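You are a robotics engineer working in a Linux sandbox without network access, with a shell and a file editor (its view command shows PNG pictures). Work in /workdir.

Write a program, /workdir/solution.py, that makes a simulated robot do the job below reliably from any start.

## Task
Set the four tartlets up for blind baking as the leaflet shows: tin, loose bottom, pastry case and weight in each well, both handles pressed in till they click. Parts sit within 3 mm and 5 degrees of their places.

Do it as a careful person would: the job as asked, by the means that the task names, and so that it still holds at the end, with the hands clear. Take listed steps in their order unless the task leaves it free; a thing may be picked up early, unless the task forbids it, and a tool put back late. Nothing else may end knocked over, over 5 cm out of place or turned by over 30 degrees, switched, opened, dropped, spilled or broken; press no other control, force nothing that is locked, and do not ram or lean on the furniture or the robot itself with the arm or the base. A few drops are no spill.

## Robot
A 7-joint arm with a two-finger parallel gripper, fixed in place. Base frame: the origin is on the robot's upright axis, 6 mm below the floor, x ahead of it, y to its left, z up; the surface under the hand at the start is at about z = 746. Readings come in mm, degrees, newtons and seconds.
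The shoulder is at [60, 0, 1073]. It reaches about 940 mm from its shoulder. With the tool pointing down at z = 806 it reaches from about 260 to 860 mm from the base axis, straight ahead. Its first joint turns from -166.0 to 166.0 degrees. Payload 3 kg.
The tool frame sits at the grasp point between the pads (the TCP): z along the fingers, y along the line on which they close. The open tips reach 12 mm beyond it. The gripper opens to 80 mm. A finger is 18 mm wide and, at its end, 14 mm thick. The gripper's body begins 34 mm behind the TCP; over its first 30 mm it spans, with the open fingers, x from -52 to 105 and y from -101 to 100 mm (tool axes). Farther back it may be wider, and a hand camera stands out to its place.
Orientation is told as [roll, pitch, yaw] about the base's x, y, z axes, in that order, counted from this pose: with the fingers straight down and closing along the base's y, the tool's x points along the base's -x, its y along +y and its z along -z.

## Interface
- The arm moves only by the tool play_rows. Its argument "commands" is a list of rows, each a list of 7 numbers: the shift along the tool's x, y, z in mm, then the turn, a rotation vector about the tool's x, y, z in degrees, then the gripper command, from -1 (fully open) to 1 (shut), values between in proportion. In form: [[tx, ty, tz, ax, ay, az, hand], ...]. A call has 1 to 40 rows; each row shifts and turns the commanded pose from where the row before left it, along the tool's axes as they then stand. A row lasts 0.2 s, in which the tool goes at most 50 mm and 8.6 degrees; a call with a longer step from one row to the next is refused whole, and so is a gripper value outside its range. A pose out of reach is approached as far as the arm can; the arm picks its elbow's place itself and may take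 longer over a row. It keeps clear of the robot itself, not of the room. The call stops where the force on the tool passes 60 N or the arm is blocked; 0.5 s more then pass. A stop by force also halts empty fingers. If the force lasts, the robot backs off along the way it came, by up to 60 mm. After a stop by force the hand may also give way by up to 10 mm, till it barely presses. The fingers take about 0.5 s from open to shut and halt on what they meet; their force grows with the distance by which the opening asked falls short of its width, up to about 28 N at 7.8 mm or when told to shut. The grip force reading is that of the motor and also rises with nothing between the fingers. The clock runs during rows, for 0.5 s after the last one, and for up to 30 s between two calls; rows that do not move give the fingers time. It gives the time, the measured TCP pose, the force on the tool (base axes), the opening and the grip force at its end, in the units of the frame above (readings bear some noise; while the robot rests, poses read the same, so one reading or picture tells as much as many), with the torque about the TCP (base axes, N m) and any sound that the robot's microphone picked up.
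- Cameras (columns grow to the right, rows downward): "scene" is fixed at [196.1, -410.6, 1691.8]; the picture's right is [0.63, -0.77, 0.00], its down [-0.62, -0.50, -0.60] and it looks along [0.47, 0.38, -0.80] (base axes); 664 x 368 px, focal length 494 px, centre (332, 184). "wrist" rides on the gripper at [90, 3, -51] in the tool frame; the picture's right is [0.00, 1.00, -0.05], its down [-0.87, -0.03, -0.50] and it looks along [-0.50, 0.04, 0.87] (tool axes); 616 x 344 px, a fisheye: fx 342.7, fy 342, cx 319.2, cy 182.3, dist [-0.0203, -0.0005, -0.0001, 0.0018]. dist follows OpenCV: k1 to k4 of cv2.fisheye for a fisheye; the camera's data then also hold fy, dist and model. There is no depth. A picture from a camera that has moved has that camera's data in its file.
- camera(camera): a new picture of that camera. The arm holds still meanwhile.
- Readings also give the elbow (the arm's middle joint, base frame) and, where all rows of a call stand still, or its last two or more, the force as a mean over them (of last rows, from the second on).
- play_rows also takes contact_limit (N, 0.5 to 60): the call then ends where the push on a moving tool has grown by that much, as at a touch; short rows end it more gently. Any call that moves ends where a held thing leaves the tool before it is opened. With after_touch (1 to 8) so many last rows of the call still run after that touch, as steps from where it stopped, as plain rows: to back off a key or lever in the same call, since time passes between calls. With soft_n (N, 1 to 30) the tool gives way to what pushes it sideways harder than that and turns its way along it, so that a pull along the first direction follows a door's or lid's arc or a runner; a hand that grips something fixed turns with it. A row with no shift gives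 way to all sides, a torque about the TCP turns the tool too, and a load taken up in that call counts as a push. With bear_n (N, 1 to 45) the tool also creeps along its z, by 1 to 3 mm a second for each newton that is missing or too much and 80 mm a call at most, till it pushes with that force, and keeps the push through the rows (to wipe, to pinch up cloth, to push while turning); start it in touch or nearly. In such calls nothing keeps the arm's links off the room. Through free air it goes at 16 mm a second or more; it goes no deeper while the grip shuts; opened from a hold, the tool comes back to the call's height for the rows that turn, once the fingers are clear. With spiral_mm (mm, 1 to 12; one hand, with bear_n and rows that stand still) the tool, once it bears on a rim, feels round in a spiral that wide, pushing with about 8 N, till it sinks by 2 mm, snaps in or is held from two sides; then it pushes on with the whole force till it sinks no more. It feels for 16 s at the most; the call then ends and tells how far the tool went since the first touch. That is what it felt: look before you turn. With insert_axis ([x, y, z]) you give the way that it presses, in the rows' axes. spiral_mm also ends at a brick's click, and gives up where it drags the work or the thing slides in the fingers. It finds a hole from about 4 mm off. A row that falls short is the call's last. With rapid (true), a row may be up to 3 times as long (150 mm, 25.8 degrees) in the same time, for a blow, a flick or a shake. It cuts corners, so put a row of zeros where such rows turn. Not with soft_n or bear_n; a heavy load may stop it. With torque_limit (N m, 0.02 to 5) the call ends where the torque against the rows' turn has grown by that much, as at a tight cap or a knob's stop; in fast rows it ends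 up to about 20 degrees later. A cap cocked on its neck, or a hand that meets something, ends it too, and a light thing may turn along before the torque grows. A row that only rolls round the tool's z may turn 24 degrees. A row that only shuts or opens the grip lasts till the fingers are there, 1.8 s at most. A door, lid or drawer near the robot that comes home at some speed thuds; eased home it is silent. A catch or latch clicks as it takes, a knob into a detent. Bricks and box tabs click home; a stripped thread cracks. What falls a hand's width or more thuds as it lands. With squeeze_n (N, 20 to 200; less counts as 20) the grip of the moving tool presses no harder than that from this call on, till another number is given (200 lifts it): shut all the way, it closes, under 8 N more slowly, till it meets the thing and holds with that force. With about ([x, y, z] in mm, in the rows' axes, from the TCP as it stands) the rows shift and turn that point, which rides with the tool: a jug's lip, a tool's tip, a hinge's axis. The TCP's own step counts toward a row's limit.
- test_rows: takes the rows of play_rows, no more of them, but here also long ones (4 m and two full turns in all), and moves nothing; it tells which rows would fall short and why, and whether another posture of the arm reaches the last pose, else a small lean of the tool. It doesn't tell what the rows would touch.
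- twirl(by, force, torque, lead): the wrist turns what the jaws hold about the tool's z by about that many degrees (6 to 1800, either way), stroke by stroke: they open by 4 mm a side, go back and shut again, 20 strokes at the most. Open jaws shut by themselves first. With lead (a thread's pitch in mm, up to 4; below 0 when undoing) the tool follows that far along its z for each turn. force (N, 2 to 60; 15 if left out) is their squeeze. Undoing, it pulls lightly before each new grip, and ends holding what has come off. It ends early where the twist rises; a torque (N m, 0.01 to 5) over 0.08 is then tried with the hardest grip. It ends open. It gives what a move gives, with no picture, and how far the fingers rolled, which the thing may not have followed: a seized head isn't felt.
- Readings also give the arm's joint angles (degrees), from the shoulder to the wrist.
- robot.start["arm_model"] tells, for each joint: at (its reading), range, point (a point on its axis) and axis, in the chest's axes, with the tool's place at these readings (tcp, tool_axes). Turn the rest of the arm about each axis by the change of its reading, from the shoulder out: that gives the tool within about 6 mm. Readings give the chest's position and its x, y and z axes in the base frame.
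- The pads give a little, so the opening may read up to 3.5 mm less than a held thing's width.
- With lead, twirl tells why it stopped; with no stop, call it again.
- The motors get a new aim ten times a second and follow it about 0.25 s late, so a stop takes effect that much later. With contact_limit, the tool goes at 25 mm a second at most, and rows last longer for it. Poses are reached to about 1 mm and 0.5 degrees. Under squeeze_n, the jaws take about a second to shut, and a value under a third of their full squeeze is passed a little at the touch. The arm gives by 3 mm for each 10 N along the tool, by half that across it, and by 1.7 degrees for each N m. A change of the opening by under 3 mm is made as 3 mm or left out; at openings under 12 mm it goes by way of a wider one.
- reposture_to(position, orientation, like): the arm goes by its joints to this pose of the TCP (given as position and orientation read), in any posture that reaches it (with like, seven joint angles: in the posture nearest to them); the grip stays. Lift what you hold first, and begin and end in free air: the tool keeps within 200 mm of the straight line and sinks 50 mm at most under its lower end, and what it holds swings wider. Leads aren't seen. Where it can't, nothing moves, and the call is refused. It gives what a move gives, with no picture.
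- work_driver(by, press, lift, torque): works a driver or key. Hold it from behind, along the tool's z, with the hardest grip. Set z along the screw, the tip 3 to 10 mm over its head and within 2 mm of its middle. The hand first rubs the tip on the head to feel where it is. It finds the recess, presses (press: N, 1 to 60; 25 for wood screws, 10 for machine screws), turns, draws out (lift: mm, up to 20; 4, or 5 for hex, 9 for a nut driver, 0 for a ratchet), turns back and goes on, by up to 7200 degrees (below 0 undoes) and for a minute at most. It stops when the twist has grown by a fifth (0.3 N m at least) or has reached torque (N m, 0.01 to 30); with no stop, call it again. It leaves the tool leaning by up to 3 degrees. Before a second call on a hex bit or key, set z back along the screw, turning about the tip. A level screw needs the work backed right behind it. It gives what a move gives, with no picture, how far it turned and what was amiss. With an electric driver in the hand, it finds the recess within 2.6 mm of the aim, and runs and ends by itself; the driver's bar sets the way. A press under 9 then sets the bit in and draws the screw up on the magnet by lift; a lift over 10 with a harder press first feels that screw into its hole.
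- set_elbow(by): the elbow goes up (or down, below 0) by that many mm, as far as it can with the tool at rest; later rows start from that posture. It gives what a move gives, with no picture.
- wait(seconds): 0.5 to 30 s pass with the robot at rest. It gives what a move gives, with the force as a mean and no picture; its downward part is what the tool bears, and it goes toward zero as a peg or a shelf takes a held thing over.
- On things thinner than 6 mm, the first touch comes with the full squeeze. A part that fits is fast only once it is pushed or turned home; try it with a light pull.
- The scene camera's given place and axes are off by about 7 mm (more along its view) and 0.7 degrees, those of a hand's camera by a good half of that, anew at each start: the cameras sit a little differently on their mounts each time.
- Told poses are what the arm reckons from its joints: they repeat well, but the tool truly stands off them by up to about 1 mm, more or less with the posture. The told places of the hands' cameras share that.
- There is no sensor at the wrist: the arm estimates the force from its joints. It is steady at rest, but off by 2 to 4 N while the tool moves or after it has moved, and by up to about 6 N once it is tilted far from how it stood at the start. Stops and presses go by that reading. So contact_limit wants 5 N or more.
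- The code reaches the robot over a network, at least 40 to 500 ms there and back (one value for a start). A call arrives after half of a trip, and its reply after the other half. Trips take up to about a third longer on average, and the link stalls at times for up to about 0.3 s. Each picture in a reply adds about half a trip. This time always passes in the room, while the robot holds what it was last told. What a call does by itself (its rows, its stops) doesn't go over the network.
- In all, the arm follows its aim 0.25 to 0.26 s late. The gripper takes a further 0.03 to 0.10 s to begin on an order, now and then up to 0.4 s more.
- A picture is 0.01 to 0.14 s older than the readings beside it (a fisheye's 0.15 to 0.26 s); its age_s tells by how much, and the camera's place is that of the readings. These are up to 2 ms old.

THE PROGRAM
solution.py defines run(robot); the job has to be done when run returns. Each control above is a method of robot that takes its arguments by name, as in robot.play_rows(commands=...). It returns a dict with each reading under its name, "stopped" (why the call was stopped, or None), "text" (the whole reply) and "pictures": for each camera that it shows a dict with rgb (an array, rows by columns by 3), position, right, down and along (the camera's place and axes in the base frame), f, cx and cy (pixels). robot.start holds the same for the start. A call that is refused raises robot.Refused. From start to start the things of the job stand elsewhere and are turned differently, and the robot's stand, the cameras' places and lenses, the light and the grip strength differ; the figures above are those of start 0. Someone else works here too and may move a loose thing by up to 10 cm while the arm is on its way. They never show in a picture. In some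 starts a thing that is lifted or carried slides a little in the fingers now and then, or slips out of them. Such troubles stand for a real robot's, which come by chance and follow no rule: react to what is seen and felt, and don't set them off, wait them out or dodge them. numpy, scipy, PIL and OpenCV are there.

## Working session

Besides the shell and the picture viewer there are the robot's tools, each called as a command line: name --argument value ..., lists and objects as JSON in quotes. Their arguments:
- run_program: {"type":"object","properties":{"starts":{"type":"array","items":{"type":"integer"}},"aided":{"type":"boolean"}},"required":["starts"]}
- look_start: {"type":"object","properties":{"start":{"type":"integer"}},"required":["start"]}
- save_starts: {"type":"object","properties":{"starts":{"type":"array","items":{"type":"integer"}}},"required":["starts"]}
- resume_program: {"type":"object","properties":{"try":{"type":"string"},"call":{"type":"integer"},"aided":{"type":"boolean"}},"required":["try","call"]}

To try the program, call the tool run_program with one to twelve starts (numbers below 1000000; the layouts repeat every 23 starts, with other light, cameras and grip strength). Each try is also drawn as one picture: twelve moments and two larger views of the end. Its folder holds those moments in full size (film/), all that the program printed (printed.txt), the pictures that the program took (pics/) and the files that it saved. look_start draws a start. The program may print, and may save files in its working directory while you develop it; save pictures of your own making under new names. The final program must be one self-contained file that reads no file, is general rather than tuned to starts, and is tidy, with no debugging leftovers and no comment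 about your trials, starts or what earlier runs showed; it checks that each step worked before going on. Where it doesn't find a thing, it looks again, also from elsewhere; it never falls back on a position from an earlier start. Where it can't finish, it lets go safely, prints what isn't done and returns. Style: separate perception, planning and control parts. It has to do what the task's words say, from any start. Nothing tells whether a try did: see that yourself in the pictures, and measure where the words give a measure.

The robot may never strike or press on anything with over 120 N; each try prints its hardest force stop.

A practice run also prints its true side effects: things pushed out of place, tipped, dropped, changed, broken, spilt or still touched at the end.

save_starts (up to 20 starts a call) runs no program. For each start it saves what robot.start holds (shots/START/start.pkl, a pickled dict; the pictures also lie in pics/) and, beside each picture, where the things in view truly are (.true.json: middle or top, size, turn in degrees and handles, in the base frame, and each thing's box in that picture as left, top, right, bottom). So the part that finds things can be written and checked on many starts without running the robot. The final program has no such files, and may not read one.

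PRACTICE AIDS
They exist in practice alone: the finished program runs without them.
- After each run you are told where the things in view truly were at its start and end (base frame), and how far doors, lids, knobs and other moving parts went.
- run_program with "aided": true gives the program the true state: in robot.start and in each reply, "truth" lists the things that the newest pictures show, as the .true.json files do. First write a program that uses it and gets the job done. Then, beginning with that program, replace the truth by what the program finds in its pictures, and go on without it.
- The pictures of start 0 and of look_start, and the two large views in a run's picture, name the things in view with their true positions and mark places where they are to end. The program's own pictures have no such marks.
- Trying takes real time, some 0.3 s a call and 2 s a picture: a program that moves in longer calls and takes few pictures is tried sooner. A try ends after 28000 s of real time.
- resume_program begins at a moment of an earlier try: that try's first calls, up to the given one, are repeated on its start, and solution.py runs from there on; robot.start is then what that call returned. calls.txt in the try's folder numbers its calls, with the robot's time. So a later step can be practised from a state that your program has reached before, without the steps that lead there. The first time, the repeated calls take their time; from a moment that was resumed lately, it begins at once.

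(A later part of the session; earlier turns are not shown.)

run_program --starts '[241,244,245,246,247,248,249,250,251,252,253,254]'

```text
start 241: the program ran to its end; ended at 893 s after 577 calls; force stops 0; side effects: none; picture: runs/034_start241/film.png
truly, at the start (base frame, mm): round tartlet tin middle [699.0, -266.0, 770.0], turned -85.0 degrees; round tin bottom middle [597.0, 97.0, 773.0], turned 84.0 degrees; round pastry case middle [664.0, 89.0, 771.0], turned -130.0 degrees; round pie weight middle [530.0, -353.0, 778.0], turned 161.0 degrees; square tartlet tin middle [760.0, 63.0, 770.0], turned 32.0 degrees; square tin bottom middle [727.0, 254.0, 773.0], turned 99.0 degrees; square pastry case middle [685.0, -357.0, 771.0], turned 100.0 degrees; square pie weight middle [550.0, -496.0, 773.0], turned -64.0 degrees; square tartlet tin middle [790.0, 226.0, 770.0], turned 159.0 degrees; square tin bottom middle [701.0, 160.0, 773.0], turned -78.0 degrees; square pastry case middle [616.0, -383.0, 771.0], turned 2.0 degrees; square pie weight middle [469.0, -180.0, 778.0], turned 46.0 degrees; round tartlet tin middle [796.0, 132.0, 770.0], turned -150.0 degrees; round tin bottom middle [617.0, 183.0, 773.0], turned -90.0 degrees; round pastry case middle [623.0, -250.0, 771.0], turned 127.0 degrees; round pie weight middle [412.0, -470.0, 771.0], turned -145.0 degrees
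truly, at the end (base frame, mm): round tartlet tin middle [618.0, -125.0, 777.0], turned -67.0 degrees; round pastry case middle [711.0, -65.0, 781.0], turned -127.0 degrees; round pie weight middle [617.0, -126.0, 792.0], turned 165.0 degrees; square tartlet tin middle [634.0, -50.0, 777.0], turned 78.0 degrees; square pastry case middle [693.0, -142.0, 781.0], turned 78.0 degrees; square pie weight middle [693.0, -141.0, 792.0], turned -103.0 degrees; square tartlet tin middle [694.0, -142.0, 777.0], turned 168.0 degrees; square pastry case middle [634.0, -50.0, 781.0], turned -12.0 degrees; square pie weight middle [634.0, -50.0, 792.0], turned 77.0 degrees; round tartlet tin middle [711.0, -66.0, 777.0], turned -145.0 degrees; round pastry case middle [618.0, -126.0, 781.0], turned 130.0 degrees; round pie weight middle [710.0, -66.0, 792.0], turned -122.0 degrees; rack handle middle [685.0, 2.0, 795.0], turned 78.0 degrees; rack handle middle [643.0, -194.0, 795.0], turned -102.0 degrees; tartlet rack middle [664.0, -96.0, 770.0], turned -102.0 degrees; tartlet board middle [630.0, -89.0, 760.0], turned -102.0 degrees
Trying again: the round tin isn't where it was.
Trying again: the arm was stopped on its way.
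Done.

start 244: the program ran to its end; ended at 721 s after 476 calls; force stops 0; side effects: none; picture: runs/034_start244/film.png
truly, at the start (base frame, mm): round tartlet tin middle [822.0, -150.0, 752.0], turned -133.0 degrees; round tin bottom middle [628.0, 330.0, 755.0], turned -87.0 degrees; round pastry case middle [805.0, -278.0, 753.0], turned -169.0 degrees; round pie weight middle [593.0, -156.0, 760.0], turned -99.0 degrees; square tartlet tin middle [838.0, -364.0, 752.0], turned -41.0 degrees; square tin bottom middle [566.0, 139.0, 755.0], turned 97.0 degrees; square pastry case middle [730.0, -184.0, 753.0], turned 114.0 degrees; square pie weight middle [718.0, -379.0, 760.0], turned 41.0 degrees; square tartlet tin middle [771.0, 395.0, 748.0], turned -93.0 degrees; square tin bottom middle [647.0, 245.0, 755.0], turned -71.0 degrees; square pastry case middle [728.0, 165.0, 753.0], turned -5.0 degrees; square pie weight middle [712.0, -291.0, 760.0], turned -74.0 degrees; round tartlet tin middle [634.0, 168.0, 752.0], turned -14.0 degrees; round tin bottom middle [554.0, 222.0, 755.0], turned 87.0 degrees; round pastry case middle [746.0, 244.0, 753.0], turned -33.0 degrees; round pie weight middle [503.0, -116.0, 748.0], turned -128.0 degrees
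truly, at the end (base frame, mm): round tartlet tin middle [673.0, -57.0, 759.0], turned -93.0 degrees; round pastry case middle [673.0, -58.0, 763.0], turned -130.0 degrees; round pie weight middle [673.0, -58.0, 774.0], turned -105.0 degrees; square tartlet tin middle [659.0, 20.0, 759.0], turned -80.0 degrees; square pastry case middle [751.0, -44.0, 763.0], turned 100.0 degrees; square pie weight middle [660.0, 19.0, 774.0], turned 10.0 degrees; square tartlet tin middle [751.0, -43.0, 759.0], turned -170.0 degrees; square pastry case middle [661.0, 20.0, 763.0], turned 10.0 degrees; square pie weight middle [751.0, -43.0, 774.0], turned -81.0 degrees; round tartlet tin middle [736.0, 33.0, 759.0], turned -7.0 degrees; round pastry case middle [736.0, 33.0, 763.0], turned -38.0 degrees; round pie weight middle [737.0, 32.0, 774.0], turned -133.0 degrees; rack handle middle [688.0, 87.0, 777.0], turned 100.0 degrees; rack handle middle [723.0, -110.0, 777.0], turned -80.0 degrees; tartlet rack middle [705.0, -12.0, 752.0], turned -80.0 degrees; tartlet board middle [671.0, -18.0, 742.0], turned -80.0 degrees
Done.

start 245: the program ran to its end; ended at 757 s after 489 calls; force stops 0; side effects: none; picture: runs/034_start245/film.png
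truly, at the start (base frame, mm): round tartlet tin middle [741.0, -330.0, 754.0], turned -155.0 degrees; round tin bottom middle [741.0, 191.0, 757.0], turned 89.0 degrees; round pastry case middle [733.0, -430.0, 754.0], turned -154.0 degrees; round pie weight middle [629.0, -520.0, 762.0], turned 138.0 degrees; square tartlet tin middle [877.0, 84.0, 750.0], turned -125.0 degrees; square tin bottom middle [727.0, 107.0, 757.0], turned -79.0 degrees; square pastry case middle [777.0, -13.0, 754.0], turned 81.0 degrees; square pie weight middle [666.0, -430.0, 762.0], turned 129.0 degrees; square tartlet tin middle [826.0, 220.0, 754.0], turned 155.0 degrees; square tin bottom middle [612.0, 39.0, 757.0], turned 90.0 degrees; square pastry case middle [655.0, -332.0, 754.0], turned 51.0 degrees; square pie weight middle [484.0, -505.0, 762.0], turned 166.0 degrees; round tartlet tin middle [695.0, -541.0, 754.0], turned -67.0 degrees; round tin bottom middle [630.0, 127.0, 757.0], turned 89.0 degrees; round pastry case middle [705.0, 9.0, 754.0], turned 148.0 degrees; round pie weight middle [526.0, -246.0, 762.0], turned 152.0 degrees
truly, at the end (base frame, mm): round tartlet tin middle [644.0, -185.0, 761.0], turned 163.0 degrees; round pastry case middle [643.0, -185.0, 765.0], turned -105.0 degrees; round pie weight middle [734.0, -124.0, 775.0], turned 141.0 degrees; square tartlet tin middle [658.0, -109.0, 761.0], turned -11.0 degrees; square pastry case middle [659.0, -109.0, 765.0], turned 78.0 degrees; square pie weight middle [719.0, -201.0, 775.0], turned 169.0 degrees; square tartlet tin middle [719.0, -200.0, 761.0], turned 168.0 degrees; square pastry case middle [718.0, -201.0, 765.0], turned 79.0 degrees; square pie weight middle [658.0, -109.0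, 775.0], turned 168.0 degrees; round tartlet tin middle [735.0, -125.0, 761.0], turned -138.0 degrees; round pastry case middle [734.0, -124.0, 765.0], turned 151.0 degrees; round pie weight middle [643.0, -185.0, 775.0], turned 156.0 degrees; rack handle middle [709.0, -57.0, 779.0], turned 79.0 degrees; rack handle middle [669.0, -253.0, 779.0], turned -101.0 degrees; tartlet rack middle [689.0, -155.0, 754.0], turned -101.0 degrees; tartlet board middle [654.0, -148.0, 744.0], turned -101.0 degrees
Done.

start 246: the program ran to its end; ended at 768 s after 494 calls; force stops 0; side effects: none; picture: runs/034_start246/film.png
truly, at the start (base frame, mm): round tartlet tin middle [656.0, -114.0, 756.0], turned -90.0 degrees; round tin bottom middle [619.0, 348.0, 759.0], turned 101.0 degrees; round pastry case middle [724.0, -112.0, 757.0], turned 53.0 degrees; round pie weight middle [600.0, -182.0, 764.0], turned 83.0 degrees; square tartlet tin middle [784.0, 254.0, 756.0], turned 125.0 degrees; square tin bottom middle [726.0, 425.0, 759.0], turned -82.0 degrees; square pastry case middle [731.0, -206.0, 757.0], turned -18.0 degrees; square pie weight middle [662.0, -290.0, 764.0], turned -54.0 degrees; square tartlet tin middle [691.0, 241.0, 756.0], turned 6.0 degrees; square tin bottom middle [713.0, 338.0, 759.0], turned 58.0 degrees; square pastry case middle [762.0, -304.0, 757.0], turned 107.0 degrees; square pie weight middle [515.0, 5.0, 764.0], turned -21.0 degrees; round tartlet tin middle [785.0, 329.0, 756.0], turned 73.0 degrees; round tin bottom middle [616.0, 260.0, 759.0], turned -109.0 degrees; round pastry case middle [839.0, 424.0, 757.0], turned -56.0 degrees; round pie weight middle [445.0, -318.0, 752.0], turned 34.0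 degrees
truly, at the end (base frame, mm): round tartlet tin middle [653.0, 44.0, 763.0], turned -96.0 degrees; round pastry case middle [653.0, 44.0, 767.0], turned 60.0 degrees; round pie weight middle [653.0, 44.0, 778.0], turned 77.0 degrees; square tartlet tin middle [729.0, 33.0, 763.0], turned 173.0 degrees; square pastry case middle [729.0, 34.0, 767.0], turned -8.0 degrees; square pie weight middle [730.0, 33.0, 778.0], turned -98.0 degrees; square tartlet tin middle [664.0, 121.0, 763.0], turned -8.0 degrees; square pastry case middle [663.0, 121.0, 767.0], turned 82.0 degrees; square pie weight middle [662.0, 121.0, 778.0], turned -8.0 degrees; round tartlet tin middle [740.0, 110.0, 763.0], turned 80.0 degrees; round pastry case middle [742.0, 111.0, 767.0], turned -154.0 degrees; round pie weight middle [741.0, 110.0, 778.0], turned 40.0 degrees; rack handle middle [683.0, -22.0, 781.0], turned -98.0 degrees; rack handle middle [710.0, 176.0, 781.0], turned 82.0 degrees; tartlet rack middle [696.0, 77.0, 756.0], turned -98.0 degrees; tartlet board middle [661.0, 82.0, 746.0], turned -98.0 degrees
Done.

start 247: the program ran to its end; ended at 737 s after 520 calls; force stops 0; side effects: none; picture: runs/034_start247/film.png
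truly, at the start (base frame, mm): round tartlet tin middle [720.0, 284.0, 770.0], turned -148.0 degrees; round tin bottom middle [562.0, 239.0, 773.0], turned 133.0 degrees; round pastry case middle [831.0, -63.0, 771.0], turned 100.0 degrees; round pie weight middle [812.0, -236.0, 779.0], turned 145.0 degrees; square tartlet tin middle [851.0, -140.0, 770.0], turned -175.0 degrees; square tin bottom middle [638.0, 340.0, 773.0], turned 134.0 degrees; square pastry case middle [731.0, -98.0, 771.0], turned 49.0 degrees; square pie weight middle [734.0, -239.0, 779.0], turned -166.0 degrees; square tartlet tin middle [708.0, 511.0, 767.0], turned 148.0 degrees; square tin bottom middle [620.0, 428.0, 773.0], turned 96.0 degrees; square pastry case middle [890.0, -261.0, 771.0], turned 16.0 degrees; square pie weight middle [584.0, -157.0, 779.0], turned 138.0 degrees; round tartlet tin middle [734.0, 390.0, 770.0], turned 103.0 degrees; round tin bottom middle [546.0, 328.0, 773.0], turned 94.0 degrees; round pastry case middle [640.0, 263.0, 771.0], turned -59.0 degrees; round pie weight middle [667.0, -252.0, 779.0], turned 158.0 degrees
truly, at the end (base frame, mm): round tartlet tin middle [739.0, 137.0, 777.0], turned -150.0 degrees; round pastry case middle [679.0, 45.0, 781.0], turned 98.0 degrees; round pie weight middle [679.0, 44.0, 792.0], turned 141.0 degrees; square tartlet tin middle [755.0, 60.0, 777.0], turned -168.0 degrees; square pastry case middle [755.0, 61.0, 781.0], turned 12.0 degrees; square pie weight middle [663.0, 121.0, 792.0], turned -167.0 degrees; square tartlet tin middle [663.0, 121.0, 777.0], turned -79.0 degrees; square pastry case middle [664.0, 121.0, 781.0], turned 102.0 degrees; square pie weight middle [756.0, 61.0, 792.0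], turned 103.0 degrees; round tartlet tin middle [679.0, 45.0, 777.0], turned 100.0 degrees; round pastry case middle [740.0, 137.0, 781.0], turned -62.0 degrees; round pie weight middle [739.0, 138.0, 792.0], turned 155.0 degrees; rack handle middle [730.0, -7.0, 796.0], turned -78.0 degrees; rack handle middle [688.0, 189.0, 796.0], turned 102.0 degrees; tartlet board middle [675.0, 84.0, 761.0], turned -78.0 degrees; tartlet rack middle [709.0, 91.0, 770.0], turned -78.0 degrees
Done.

start 248: the program ran to its end; ended at 948 s after 544 calls; force stops 0; side effects: none; picture: runs/034_start248/film.png
truly, at the start (base frame, mm): round tartlet tin middle [707.0, -159.0, 768.0], turned -151.0 degrees; round tin bottom middle [644.0, 349.0, 771.0], turned -91.0 degrees; round pastry case middle [579.0, 378.0, 769.0], turned -106.0 degrees; round pie weight middle [665.0, -328.0, 776.0], turned -81.0 degrees; square tartlet tin middle [782.0, 277.0, 768.0], turned 75.0 degrees; square tin bottom middle [570.0, 164.0, 771.0], turned 100.0 degrees; square pastry case middle [847.0, -243.0, 764.0], turned 89.0 degrees; square pie weight middle [658.0, -387.0, 776.0], turned -117.0 degrees; square tartlet tin middle [777.0, -178.0, 768.0], turned -110.0 degrees; square tin bottom middle [657.0, 255.0, 771.0], turned 119.0 degrees; square pastry case middle [736.0, 168.0, 769.0], turned -11.0 degrees; square pie weight middle [517.0, -198.0, 776.0], turned -73.0 degrees; round tartlet tin middle [659.0, 167.0, 768.0], turned -86.0 degrees; round tin bottom middle [562.0, 255.0, 771.0], turned -89.0 degrees; round pastry case middle [753.0, -359.0, 769.0], turned -179.0 degrees; round pie weight middle [503.0, -1.0, 776.0], turned -9.0 degrees
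truly, at the end (base frame, mm): round tartlet tin middle [655.0, -45.0, 775.0], turned -146.0 degrees; round pastry case middle [725.0, 39.0, 779.0], turned -103.0 degrees; round pie weight middle [725.0, 39.0, 790.0], turned -76.0 degrees; square tartlet tin middle [648.0, 32.0, 775.0], turned 94.0 degrees; square pastry case middle [731.0, -39.0, 779.0], turned -175.0 degrees; square pie weight middle [731.0, -39.0, 790.0], turned -176.0 degrees; square tartlet tin middle [732.0, -38.0, 775.0], turned -85.0 degrees; square pastry case middle [649.0, 32.0, 779.0], turned 3.0 degrees; square pie weight middle [647.0, 33.0, 790.0], turned -85.0 degrees; round tartlet tin middle [724.0, 39.0, 775.0], turned -81.0 degrees; round pastry case middle [654.0, -44.0, 779.0], turned 179.0 degrees; round pie weight middle [653.0, -46.0, 790.0], turned -5.0 degrees; rack handle middle [682.0, 97.0, 793.0], turned 95.0 degrees; rack handle middle [697.0, -103.0, 793.0], turned -86.0 degrees; tartlet board middle [655.0, -5.0, 758.0], turned -86.0 degrees; tartlet rack middle [690.0, -3.0, 768.0], turned -85.0 degrees
Done.

start 249: the program ran to its end; ended at 753 s after 540 calls; force stops 0; side effects: none; picture: runs/034_start249/film.png
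truly, at the start (base frame, mm): round tartlet tin middle [809.0, 157.0, 760.0], turned 95.0 degrees; round tin bottom middle [716.0, 143.0, 764.0], turned 91.0 degrees; round pastry case middle [773.0, -291.0, 761.0], turned -155.0 degrees; round pie weight middle [533.0, -349.0, 769.0], turned 160.0 degrees; square tartlet tin middle [786.0, 60.0, 760.0], turned -174.0 degrees; square tin bottom middle [720.0, 242.0, 764.0], turned 92.0 degrees; square pastry case middle [772.0, -393.0, 761.0], turned -153.0 degrees; square pie weight middle [650.0, -425.0, 769.0], turned 23.0 degrees; square tartlet tin middle [835.0, 275.0, 760.0], turned 109.0 degrees; square tin bottom middle [622.0, 59.0, 764.0], turned -109.0 degrees; square pastry case middle [711.0, 47.0, 761.0], turned 178.0 degrees; square pie weight middle [702.0, -377.0, 769.0], turned 120.0 degrees; round tartlet tin middle [787.0, -471.0, 760.0], turned 175.0 degrees; round tin bottom middle [619.0, 150.0, 764.0], turned -90.0 degrees; round pastry case middle [664.0, -294.0, 761.0], turned -123.0 degrees; round pie weight middle [571.0, -40.0, 769.0], turned 144.0 degrees
truly, at the end (base frame, mm): round tartlet tin middle [761.0, -78.0, 767.0], turned 93.0 degrees; round pastry case middle [680.0, -153.0, 772.0], turned -157.0 degrees; round pie weight middle [762.0, -77.0, 782.0], turned 157.0 degrees; square tartlet tin middle [684.0, -75.0, 767.0], turned 177.0 degrees; square pastry case middle [759.0, -156.0, 772.0], turned 177.0 degrees; square pie weight middle [683.0, -75.0, 782.0], turned -3.0 degrees; square tartlet tin middle [758.0, -156.0, 767.0], turned 88.0 degrees; square pastry case middle [685.0, -75.0, 772.0], turned 177.0 degrees; square pie weight middle [759.0, -156.0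, 782.0], turned 88.0 degrees; round tartlet tin middle [680.0, -153.0, 767.0], turned -94.0 degrees; round pastry case middle [762.0, -77.0, 772.0], turned -126.0 degrees; round pie weight middle [681.0, -153.0, 782.0], turned 143.0 degrees; rack handle middle [717.0, -215.0, 786.0], turned -92.0 degrees; rack handle middle [725.0, -15.0, 786.0], turned 88.0 degrees; tartlet rack middle [721.0, -115.0, 760.0], turned -92.0 degrees; tartlet board middle [687.0, -114.0, 751.0], turned -92.0 degrees
Done.

start 250: the program ran to its end; ended at 698 s after 508 calls; force stops 0; side effects: none; picture: runs/034_start250/film.png
truly, at the start (base frame, mm): round tartlet tin middle [707.0, -250.0, 759.0], turned -41.0 degrees; round tin bottom middle [736.0, 302.0, 763.0], turned -91.0 degrees; round pastry case middle [825.0, 281.0, 760.0], turned -176.0 degrees; round pie weight middle [602.0, -327.0, 768.0], turned 180.0 degrees; square tartlet tin middle [809.0, 196.0, 759.0], turned -59.0 degrees; square tin bottom middle [716.0, 205.0, 763.0], turned 48.0 degrees; square pastry case middle [710.0, -325.0, 760.0], turned -107.0 degrees; square pie weight middle [579.0, -418.0, 768.0], turned -158.0 degrees; square tartlet tin middle [778.0, 100.0, 759.0], turned 126.0 degrees; square tin bottom middle [606.0, 137.0, 763.0], turned -97.0 degrees; square pastry case middle [664.0, -391.0, 760.0], turned -152.0 degrees; square pie weight middle [460.0, -163.0, 768.0], turned 127.0 degrees; round tartlet tin middle [710.0, 138.0, 759.0], turned -19.0 degrees; round tin bottom middle [628.0, 227.0, 763.0], turned 90.0 degrees; round pastry case middle [632.0, -208.0, 760.0], turned 49.0 degrees; round pie weight middle [404.0, -227.0, 756.0], turned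 -3.0 degrees
truly, at the end (base frame, mm): round tartlet tin middle [624.0, -80.0, 766.0], turned -70.0 degrees; round pastry case middle [716.0, -22.0, 770.0], turned -159.0 degrees; round pie weight middle [622.0, -79.0, 781.0], turned -179.0 degrees; square tartlet tin middle [699.0, -98.0, 766.0], turned -13.0 degrees; square pastry case middle [698.0, -97.0, 770.0], turned -103.0 degrees; square pie weight middle [640.0, -4.0, 781.0], turned 167.0 degrees; square tartlet tin middle [641.0, -4.0, 766.0], turned 167.0 degrees; square pastry case middle [640.0, -4.0, 770.0], turned 166.0 degrees; square pie weight middle [699.0, -97.0, 781.0], turned 77.0 degrees; round tartlet tin middle [716.0, -21.0, 766.0], turned -17.0 degrees; round pastry case middle [622.0, -80.0, 770.0], turned 49.0 degrees; round pie weight middle [717.0, -22.0, 781.0], turned 105.0 degrees; rack handle middle [647.0, -148.0, 785.0], turned -103.0 degrees; rack handle middle [692.0, 47.0, 785.0], turned 77.0 degrees; tartlet rack middle [670.0, -51.0, 759.0], turned -103.0 degrees; tartlet board middle [641.0, -42.0, 750.0], turned -103.0 degrees
Trying again: there is no room to put the handle down.
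Done.

start 251: the program ran to its end; ended at 740 s after 511 calls; force stops 0; side effects: none; picture: runs/034_start251/film.png
truly, at the start (base frame, mm): round tartlet tin middle [738.0, 250.0, 768.0], turned -22.0 degrees; round tin bottom middle [581.0, 250.0, 772.0], turned 115.0 degrees; round pastry case middle [768.0, 353.0, 769.0], turned -170.0 degrees; round pie weight middle [552.0, -183.0, 777.0], turned 137.0 degrees; square tartlet tin middle [801.0, -279.0, 768.0], turned -20.0 degrees; square tin bottom middle [574.0, 330.0, 772.0], turned 59.0 degrees; square pastry case middle [788.0, -196.0, 769.0], turned 148.0 degrees; square pie weight middle [682.0, -185.0, 777.0], turned 101.0 degrees; square tartlet tin middle [798.0, -84.0, 768.0], turned 55.0 degrees; square tin bottom middle [663.0, 341.0, 772.0], turned -102.0 degrees; square pastry case middle [662.0, 247.0, 769.0], turned 104.0 degrees; square pie weight middle [664.0, -306.0, 777.0], turned 123.0 degrees; round tartlet tin middle [800.0, 435.0, 768.0], turned -153.0 degrees; round tin bottom middle [667.0, 431.0, 772.0], turned 93.0 degrees; round pastry case middle [716.0, -118.0, 769.0], turned -93.0 degrees; round pie weight middle [483.0, 109.0, 771.0], turned 50.0 degrees
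truly, at the end (base frame, mm): round tartlet tin middle [733.0, 120.0, 775.0], turned -19.0 degrees; round pastry case middle [734.0, 121.0, 780.0], turned -167.0 degrees; round pie weight middle [734.0, 120.0, 790.0], turned 140.0 degrees; square tartlet tin middle [656.0, 116.0, 775.0], turned 3.0 degrees; square pastry case middle [739.0, 42.0, 780.0], turned -178.0 degrees; square pie weight middle [738.0, 41.0, 790.0], turned 93.0 degrees; square tartlet tin middle [738.0, 42.0, 775.0], turned -87.0 degrees; square pastry case middle [655.0, 116.0, 780.0], turned 93.0 degrees; square pie weight middle [655.0, 117.0, 790.0], turned 93.0 degrees; round tartlet tin middle [660.0, 38.0, 775.0], turned -31.0 degrees; round pastry case middle [659.0, 38.0, 780.0], turned -90.0 degrees; round pie weight middle [660.0, 39.0, 790.0], turned 78.0 degrees; rack handle middle [702.0, -20.0, 794.0], turned -87.0 degrees; rack handle middle [692.0, 179.0, 794.0], turned 93.0 degrees; tartlet board middle [662.0, 78.0, 759.0], turned -87.0 degrees; tartlet rack middle [697.0, 79.0, 768.0], turned -87.0 degrees
Trying again: the round tin isn't where it was.
Done.

start 252: the program ran to its end; ended at 782 s after 538 calls; force stops 0; side effects: none; picture: runs/034_start252/film.png
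truly, at the start (base frame, mm): round tartlet tin middle [750.0, -203.0, 752.0], turned -39.0 degrees; round tin bottom middle [623.0, 240.0, 755.0], turned 58.0 degrees; round pastry case middle [728.0, -411.0, 753.0], turned 64.0 degrees; round pie weight middle [678.0, -379.0, 761.0], turned 17.0 degrees; square tartlet tin middle [846.0, 225.0, 752.0], turned -11.0 degrees; square tin bottom middle [713.0, 235.0, 755.0], turned 71.0 degrees; square pastry case middle [696.0, 172.0, 753.0], turned 71.0 degrees; square pie weight middle [566.0, -332.0, 761.0], turned 122.0 degrees; square tartlet tin middle [820.0, 326.0, 752.0], turned 2.0 degrees; square tin bottom middle [613.0, 162.0, 755.0], turned -98.0 degrees; square pastry case middle [722.0, -320.0, 753.0], turned -52.0 degrees; square pie weight middle [457.0, -226.0, 755.0], turned -82.0 degrees; round tartlet tin middle [782.0, 138.0, 752.0], turned 116.0 degrees; round tin bottom middle [727.0, 316.0, 755.0], turned -105.0 degrees; round pastry case middle [680.0, -203.0, 753.0], turned -173.0 degrees; round pie weight middle [495.0, -155.0, 761.0], turned -116.0 degrees
truly, at the end (base frame, mm): round tartlet tin middle [653.0, -62.0, 759.0], turned -32.0 degrees; round pastry case middle [741.0, 4.0, 763.0], turned 56.0 degrees; round pie weight middle [741.0, 4.0, 774.0], turned 23.0 degrees; square tartlet tin middle [664.0, 15.0, 759.0], turned 84.0 degrees; square pastry case middle [664.0, 14.0, 763.0], turned 81.0 degrees; square pie weight middle [664.0, 14.0, 774.0], turned 172.0 degrees; square tartlet tin middle [731.0, -73.0, 759.0], turned 173.0 degrees; square pastry case middle [731.0, -74.0, 763.0], turned -9.0 degrees; square pie weight middle [731.0, -73.0, 774.0], turned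 -94.0 degrees; round tartlet tin middle [742.0, 3.0, 759.0], turned 108.0 degrees; round pastry case middle [653.0, -63.0, 763.0], turned -168.0 degrees; round pie weight middle [652.0, -63.0, 774.0], turned -111.0 degrees; rack handle middle [711.0, 70.0, 778.0], turned 82.0 degrees; rack handle middle [683.0, -129.0, 778.0], turned -98.0 degrees; tartlet rack middle [697.0, -29.0, 752.0], turned -98.0 degrees; tartlet board middle [662.0, -25.0, 743.0], turned -98.0 degrees
Trying again: the round tin isn't where it was.
Done.

start 253: the program ran to its end; ended at 767 s after 487 calls; force stops 0; side effects: none; picture: runs/034_start253/film.png
truly, at the start (base frame, mm): round tartlet tin middle [824.0, 219.0, 767.0], turned 5.0 degrees; round tin bottom middle [750.0, 388.0, 770.0], turned -96.0 degrees; round pastry case middle [725.0, -166.0, 768.0], turned 136.0 degrees; round pie weight middle [598.0, -328.0, 776.0], turned 150.0 degrees; square tartlet tin middle [655.0, -147.0, 767.0], turned -141.0 degrees; square tin bottom middle [636.0, 316.0, 770.0], turned -79.0 degrees; square pastry case middle [794.0, 279.0, 768.0], turned -56.0 degrees; square pie weight middle [668.0, -210.0, 776.0], turned 115.0 degrees; square tartlet tin middle [729.0, 223.0, 767.0], turned 33.0 degrees; square tin bottom middle [628.0, 227.0, 770.0], turned -117.0 degrees; square pastry case middle [735.0, -365.0, 768.0], turned 23.0 degrees; square pie weight middle [470.0, -14.0, 764.0], turned 99.0 degrees; round tartlet tin middle [731.0, -275.0, 767.0], turned -135.0 degrees; round tin bottom middle [733.0, 300.0, 770.0], turned -90.0 degrees; round pastry case middle [826.0, 377.0, 768.0], turned -171.0 degrees; round pie weight middle [529.0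, 99.0, 776.0], turned 177.0 degrees
truly, at the end (base frame, mm): round tartlet tin middle [753.0, 69.0, 774.0], turned -34.0 degrees; round pastry case middle [664.0, 4.0, 778.0], turned 142.0 degrees; round pie weight middle [753.0, 68.0, 789.0], turned 157.0 degrees; square tartlet tin middle [741.0, -8.0, 774.0], turned -99.0 degrees; square pastry case middle [676.0, 81.0, 778.0], turned -9.0 degrees; square pie weight middle [742.0, -8.0, 789.0], turned 81.0 degrees; square tartlet tin middle [676.0, 81.0, 774.0], turned -8.0 degrees; square pastry case middle [742.0, -8.0, 778.0], turned -9.0 degrees; square pie weight middle [675.0, 80.0, 789.0], turned 81.0 degrees; round tartlet tin middle [665.0, 4.0, 774.0], turned -129.0 degrees; round pastry case middle [752.0, 70.0, 778.0], turned 45.0 degrees; round pie weight middle [664.0, 4.0, 789.0], turned -177.0 degrees; rack handle middle [724.0, 135.0, 793.0], turned 81.0 degrees; rack handle middle [693.0, -62.0, 793.0], turned -99.0 degrees; tartlet rack middle [708.0, 37.0, 767.0], turned -99.0 degrees; tartlet board middle [674.0, 42.0, 758.0], turned -99.0 degrees
Done.

start 254: the program ran to its end; ended at 807 s after 488 calls; force stops 0; side effects: none; picture: runs/034_start254/film.png
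truly, at the start (base frame, mm): round tartlet tin middle [675.0, 267.0, 764.0], turned -105.0 degrees; round tin bottom middle [694.0, 335.0, 767.0], turned 86.0 degrees; round pastry case middle [768.0, 258.0, 765.0], turned -174.0 degrees; round pie weight middle [596.0, -183.0, 773.0], turned -10.0 degrees; square tartlet tin middle [703.0, -114.0, 764.0], turned 167.0 degrees; square tin bottom middle [679.0, 424.0, 767.0], turned 131.0 degrees; square pastry case middle [822.0, -84.0, 765.0], turned 105.0 degrees; square pie weight middle [740.0, -178.0, 773.0], turned -41.0 degrees; square tartlet tin middle [773.0, 340.0, 764.0], turned 38.0 degrees; square tin bottom middle [601.0, 236.0, 767.0], turned 104.0 degrees; square pastry case middle [810.0, -281.0, 765.0], turned -83.0 degrees; square pie weight middle [602.0, -42.0, 773.0], turned 59.0 degrees; round tartlet tin middle [823.0, -202.0, 764.0], turned 43.0 degrees; round tin bottom middle [599.0, 326.0, 767.0], turned 117.0 degrees; round pastry case middle [752.0, 445.0, 765.0], turned 127.0 degrees; round pie weight middle [744.0, -256.0, 773.0], turned -95.0 degrees
truly, at the end (base frame, mm): round tartlet tin middle [760.0, 117.0, 771.0], turned -101.0 degrees; round pastry case middle [760.0, 117.0, 775.0], turned -170.0 degrees; round pie weight middle [688.0, 35.0, 786.0], turned -6.0 degrees; square tartlet tin middle [766.0, 41.0, 771.0], turned -176.0 degrees; square pastry case middle [766.0, 40.0, 775.0], turned 94.0 degrees; square pie weight middle [766.0, 40.0, 786.0], turned -85.0 degrees; square tartlet tin middle [683.0, 113.0, 771.0], turned 94.0 degrees; square pastry case middle [683.0, 113.0, 775.0], turned -86.0 degrees; square pie weight middle [683.0, 113.0, 786.0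], turned 94.0 degrees; round tartlet tin middle [689.0, 35.0, 771.0], turned 46.0 degrees; round pastry case middle [689.0, 34.0, 775.0], turned -170.0 degrees; round pie weight middle [761.0, 118.0, 786.0], turned -91.0 degrees; rack handle middle [718.0, 176.0, 790.0], turned 94.0 degrees; rack handle middle [732.0, -24.0, 790.0], turned -86.0 degrees; tartlet rack middle [725.0, 76.0, 764.0], turned -86.0 degrees; tartlet board middle [690.0, 74.0, 755.0], turned -86.0 degrees
Done.
```

```bash
cd /workdir; cp solution.py dev/solution_034.py; ls runs/034_start241 | head -20; cat runs/034_start241/printed.txt; grep -n -i "stop\|thud\|click\|left\|slip" runs/034_start241/calls.txt | cut -c1-260 | head -30; head -5 runs/034_start241/calls.txt | cut -c1-300
```

```text
calls.txt
film
film.png
pics
printed.txt
solution.py
Trying again: the round tin isn't where it was.
Trying again: the arm was stopped on its way.
Done.
1 1.3 s play_rows
2 4.5 s play_rows
3 5.7 s wait
4 6.0 s camera
5 8.0 s play_rows
```

View /workdir/runs/034_start241/film.png

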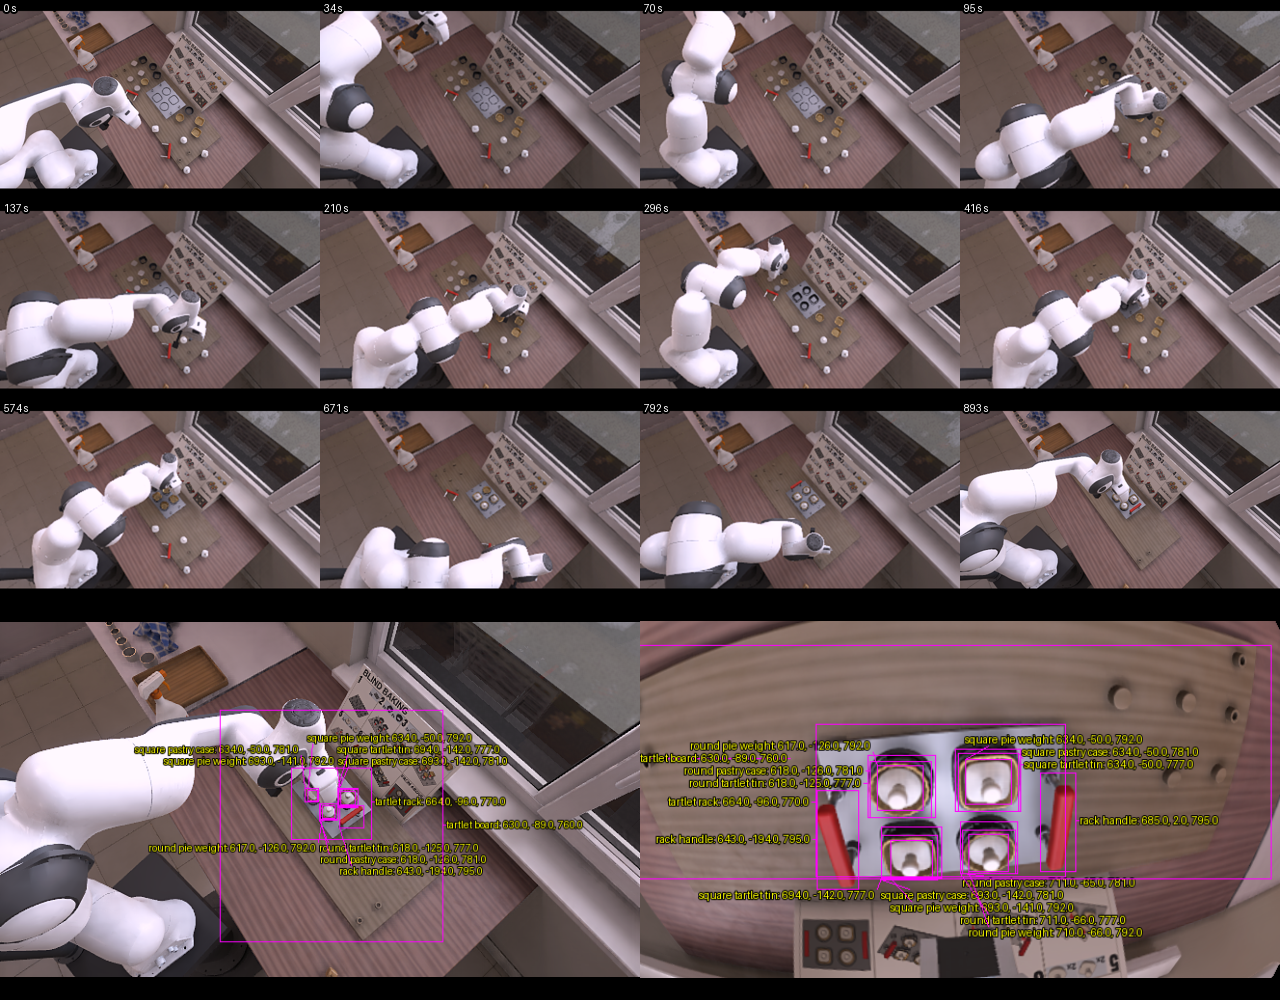

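```bash
cd /workdir; cat > v/m034.py <<'EOF'
import numpy as np
# rt,rc,rw,st,sc,sw,st,sc,sw,rt,rc,rw,h,h,rack
D={
241:"618 -125 777 -67;711 -65 781 -127;617 -126 792 165;634 -50 777 78;693 -142 781 78;693 -141 792 -103;694 -142 777 168;634 -50 781 -12;634 -50 792 77;711 -66 777 -145;618 -126 781 130;710 -66 792 -122;685 2 795 78;643 -194 795 -102;664 -96 770 -102",
244:"673 -57 759 -93;673 -58 763 -130;673 -58 774 -105;659 20 759 -80;751 -44 763 100;660 19 774 10;751 -43 759 -170;661 20 763 10;751 -43 774 -81;736 33 759 -7;736 33 763 -38;737 32 774 -133;688 87 777 100;723 -110 777 -80;705 -12 752 -80",
245:"644 -185 761 163;643 -185 765 -105;734 -124 775 141;658 -109 761 -11;659 -109 765 78;719 -201 775 169;719 -200 761 168;718 -201 765 79;658 -109 775 168;735 -125 761 -138;734 -124 765 151;643 -185 775 156;709 -57 779 79;669 -253 779 -101;689 -155 754 -101",
246:"653 44 763 -96;653 44 767 60;653 44 778 77;729 33 763 173;729 34 767 -8;730 33 778 -98;664 121 763 -8;663 121 767 82;662 121 778 -8;740 110 763 80;742 111 767 -154;741 110 778 40;683 -22 781 -98;710 176 781 82;696 77 756 -98",
247:"739 137 777 -150;679 45 781 98;679 44 792 141;755 60 777 -168;755 61 781 12;663 121 792 -167;663 121 777 -79;664 121 781 102;756 61 792 103;679 45 777 100;740 137 781 -62;739 138 792 155;730 -7 796 -78;688 189 796 102;709 91 770 -78",
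248:"655 -45 775 -146;725 39 779 -103;725 39 790 -76;648 32 775 94;731 -39 779 -175;731 -39 790 -176;732 -38 775 -85;649 32 779 3;647 33 790 -85;724 39 775 -81;654 -44 779 179;653 -46 790 -5;682 97 793 95;697 -103 793 -86;690 -3 768 -85",
249:"761 -78 767 93;680 -153 772 -157;762 -77 782 157;684 -75 767 177;759 -156 772 177;683 -75 782 -3;758 -156 767 88;685 -75 772 177;759 -156 782 88;680 -153 767 -94;762 -77 772 -126;681 -153 782 143;717 -215 786 -92;725 -15 786 88;721 -115 760 -92",
250:"624 -80 766 -70;716 -22 770 -159;622 -79 781 -179;699 -98 766 -13;698 -97 770 -103;640 -4 781 167;641 -4 766 167;640 -4 770 166;699 -97 781 77;716 -21 766 -17;622 -80 770 49;717 -22 781 105;647 -148 785 -103;692 47 785 77;670 -51 759 -103",
251:"733 120 775 -19;734 121 780 -167;734 120 790 140;656 116 775 3;739 42 780 -178;738 41 790 93;738 42 775 -87;655 116 780 93;655 117 790 93;660 38 775 -31;659 38 780 -90;660 39 790 78;702 -20 794 -87;692 179 794 93;697 79 768 -87",
252:"653 -62 759 -32;741 4 763 56;741 4 774 23;664 15 759 84;664 14 763 81;664 14 774 172;731 -73 759 173;731 -74 763 -9;731 -73 774 -94;742 3 759 108;653 -63 763 -168;652 -63 774 -111;711 70 778 82;683 -129 778 -98;697 -29 752 -98",
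253:"753 69 774 -34;664 4 778 142;753 68 789 157;741 -8 774 -99;676 81 778 -9;742 -8 789 81;676 81 774 -8;742 -8 778 -9;675 80 789 81;665 4 774 -129;752 70 778 45;664 4 789 -177;724 135 793 81;693 -62 793 -99;708 37 767 -99",
254:"760 117 771 -101;760 117 775 -170;688 35 786 -6;766 41 771 -176;766 40 775 94;766 40 786 -85;683 113 771 94;683 113 775 -86;683 113 786 94;689 35 771 46;689 34 775 -170;761 118 786 -91;718 176 790 94;732 -24 790 -86;725 76 764 -86"}
H=[7,11,22]*4+[25.5]*2
P=[0]*3+[90]*6+[0]*3+[180]*2
for s,t in D.items():
    a=np.array([[float(x) for x in r.split()] for r in t.split(';')]); r=a[-1]; th=np.radians(r[3]+90)
    R=np.array([[np.cos(th),-np.sin(th)],[np.sin(th),np.cos(th)]])
    q=(a[:-1,:2]-r[:2])@R
    goal=np.sign(q)*39; goal[12:]=np.sign(q[12:])*[0,100]
    d=np.linalg.norm(np.c_[q-goal,a[:-1,2]-r[2]-H],axis=1)
    ang=[abs((x-r[3]+p/2)%p-p/2) if p else 0 for x,p in zip(a[:-1,3],P)]
    print(s,'max mm %.1f (item %d)'%(d.max(),d.argmax()),'max dz %.1f'%abs(a[:-1,2]-r[2]-H).max(),'max deg',max(ang))
EOF
python3 v/m034.py; ls runs/034_start241/pics | wc -l; grep -n "stopped on its way" -B25 -A10 solution.py | sed -n 1,120p
```

```text
241 max mm 1.6 (item 5) max dz 0.5 max deg 1.0
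244 max mm 1.2 (item 7) max dz 0.5 max deg 1.0
245 max mm 1.9 (item 7) max dz 1.0 max deg 1.0
246 max mm 2.1 (item 10) max dz 0.5 max deg 1.0
247 max mm 1.3 (item 7) max dz 0.5 max deg 1.0
248 max mm 1.8 (item 13) max dz 0.5 max deg 2.0
249 max mm 1.9 (item 7) max dz 1.0 max deg 1.0
250 max mm 1.7 (item 2) max dz 0.5 max deg 1.0
251 max mm 1.5 (item 8) max dz 1.0 max deg 1.0
252 max mm 1.5 (item 9) max dz 0.5 max deg 4.0
253 max mm 1.7 (item 8) max dz 0.5 max deg 1.0
254 max mm 1.3 (item 3) max dz 0.5 max deg 1.0
234
1366-
1367-    def area_round(self, point, reach):
1368-        place = apply(inverse(self.tray.board), point)[:2]
1369-        return place - reach, place + reach
1370-
1371-    def planner(self, without=None):
1372-        return Planner(Room(self.arm_model, self.tray, self.clutter, self.pedestals, self.others(without) + self.strangers))
1373-
1374-    # ---- going and looking
1375-
1376-    def follow_load(self):
1377-        self.load.pose = self.arm.pose @ inverse(self.grip.pose)
1378-
1379-    def travel(self, target):
1380-        """Goes to a pose by a clear way."""
1381-        boxes = []
1382-        if self.load:
1383-            cloud = apply(inverse(self.grip.pose), self.load.kind.shape.cloud)
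1384-            boxes.append((cloud.min(0), cloud.max(0)))
1385-        else:
1386-            self.arm.raise_elbow(self.arm_model.elbow(self.arm.pose))
1387-        path = self.planner(self.load).room.route(self.arm.pose, target, max(self.arm.opening, self.arm.width), boxes)
1388-        if path is None:
1389-            raise Setback("there is no clear way")
1390-        if not self.arm.follow(path):
1391:            raise Setback("the arm was stopped on its way")
1392-
1393-    def look_at(self, target, offset, twists=(0, -45, 45, -90, 90)):
1394-        """A list with a new view of a point from about an offset, or an empty one if there is no room for it."""
1395-        tool = self.planner().viewpoint(self.arm.camera, target, offset, self.arm.pose, self.arm.opening, twists)
1396-        if tool is None:
1397-            return []
1398-        self.travel(tool)
1399-        return [self.arm.look()]
1400-
1401-    def look_round(self, point, height):
```

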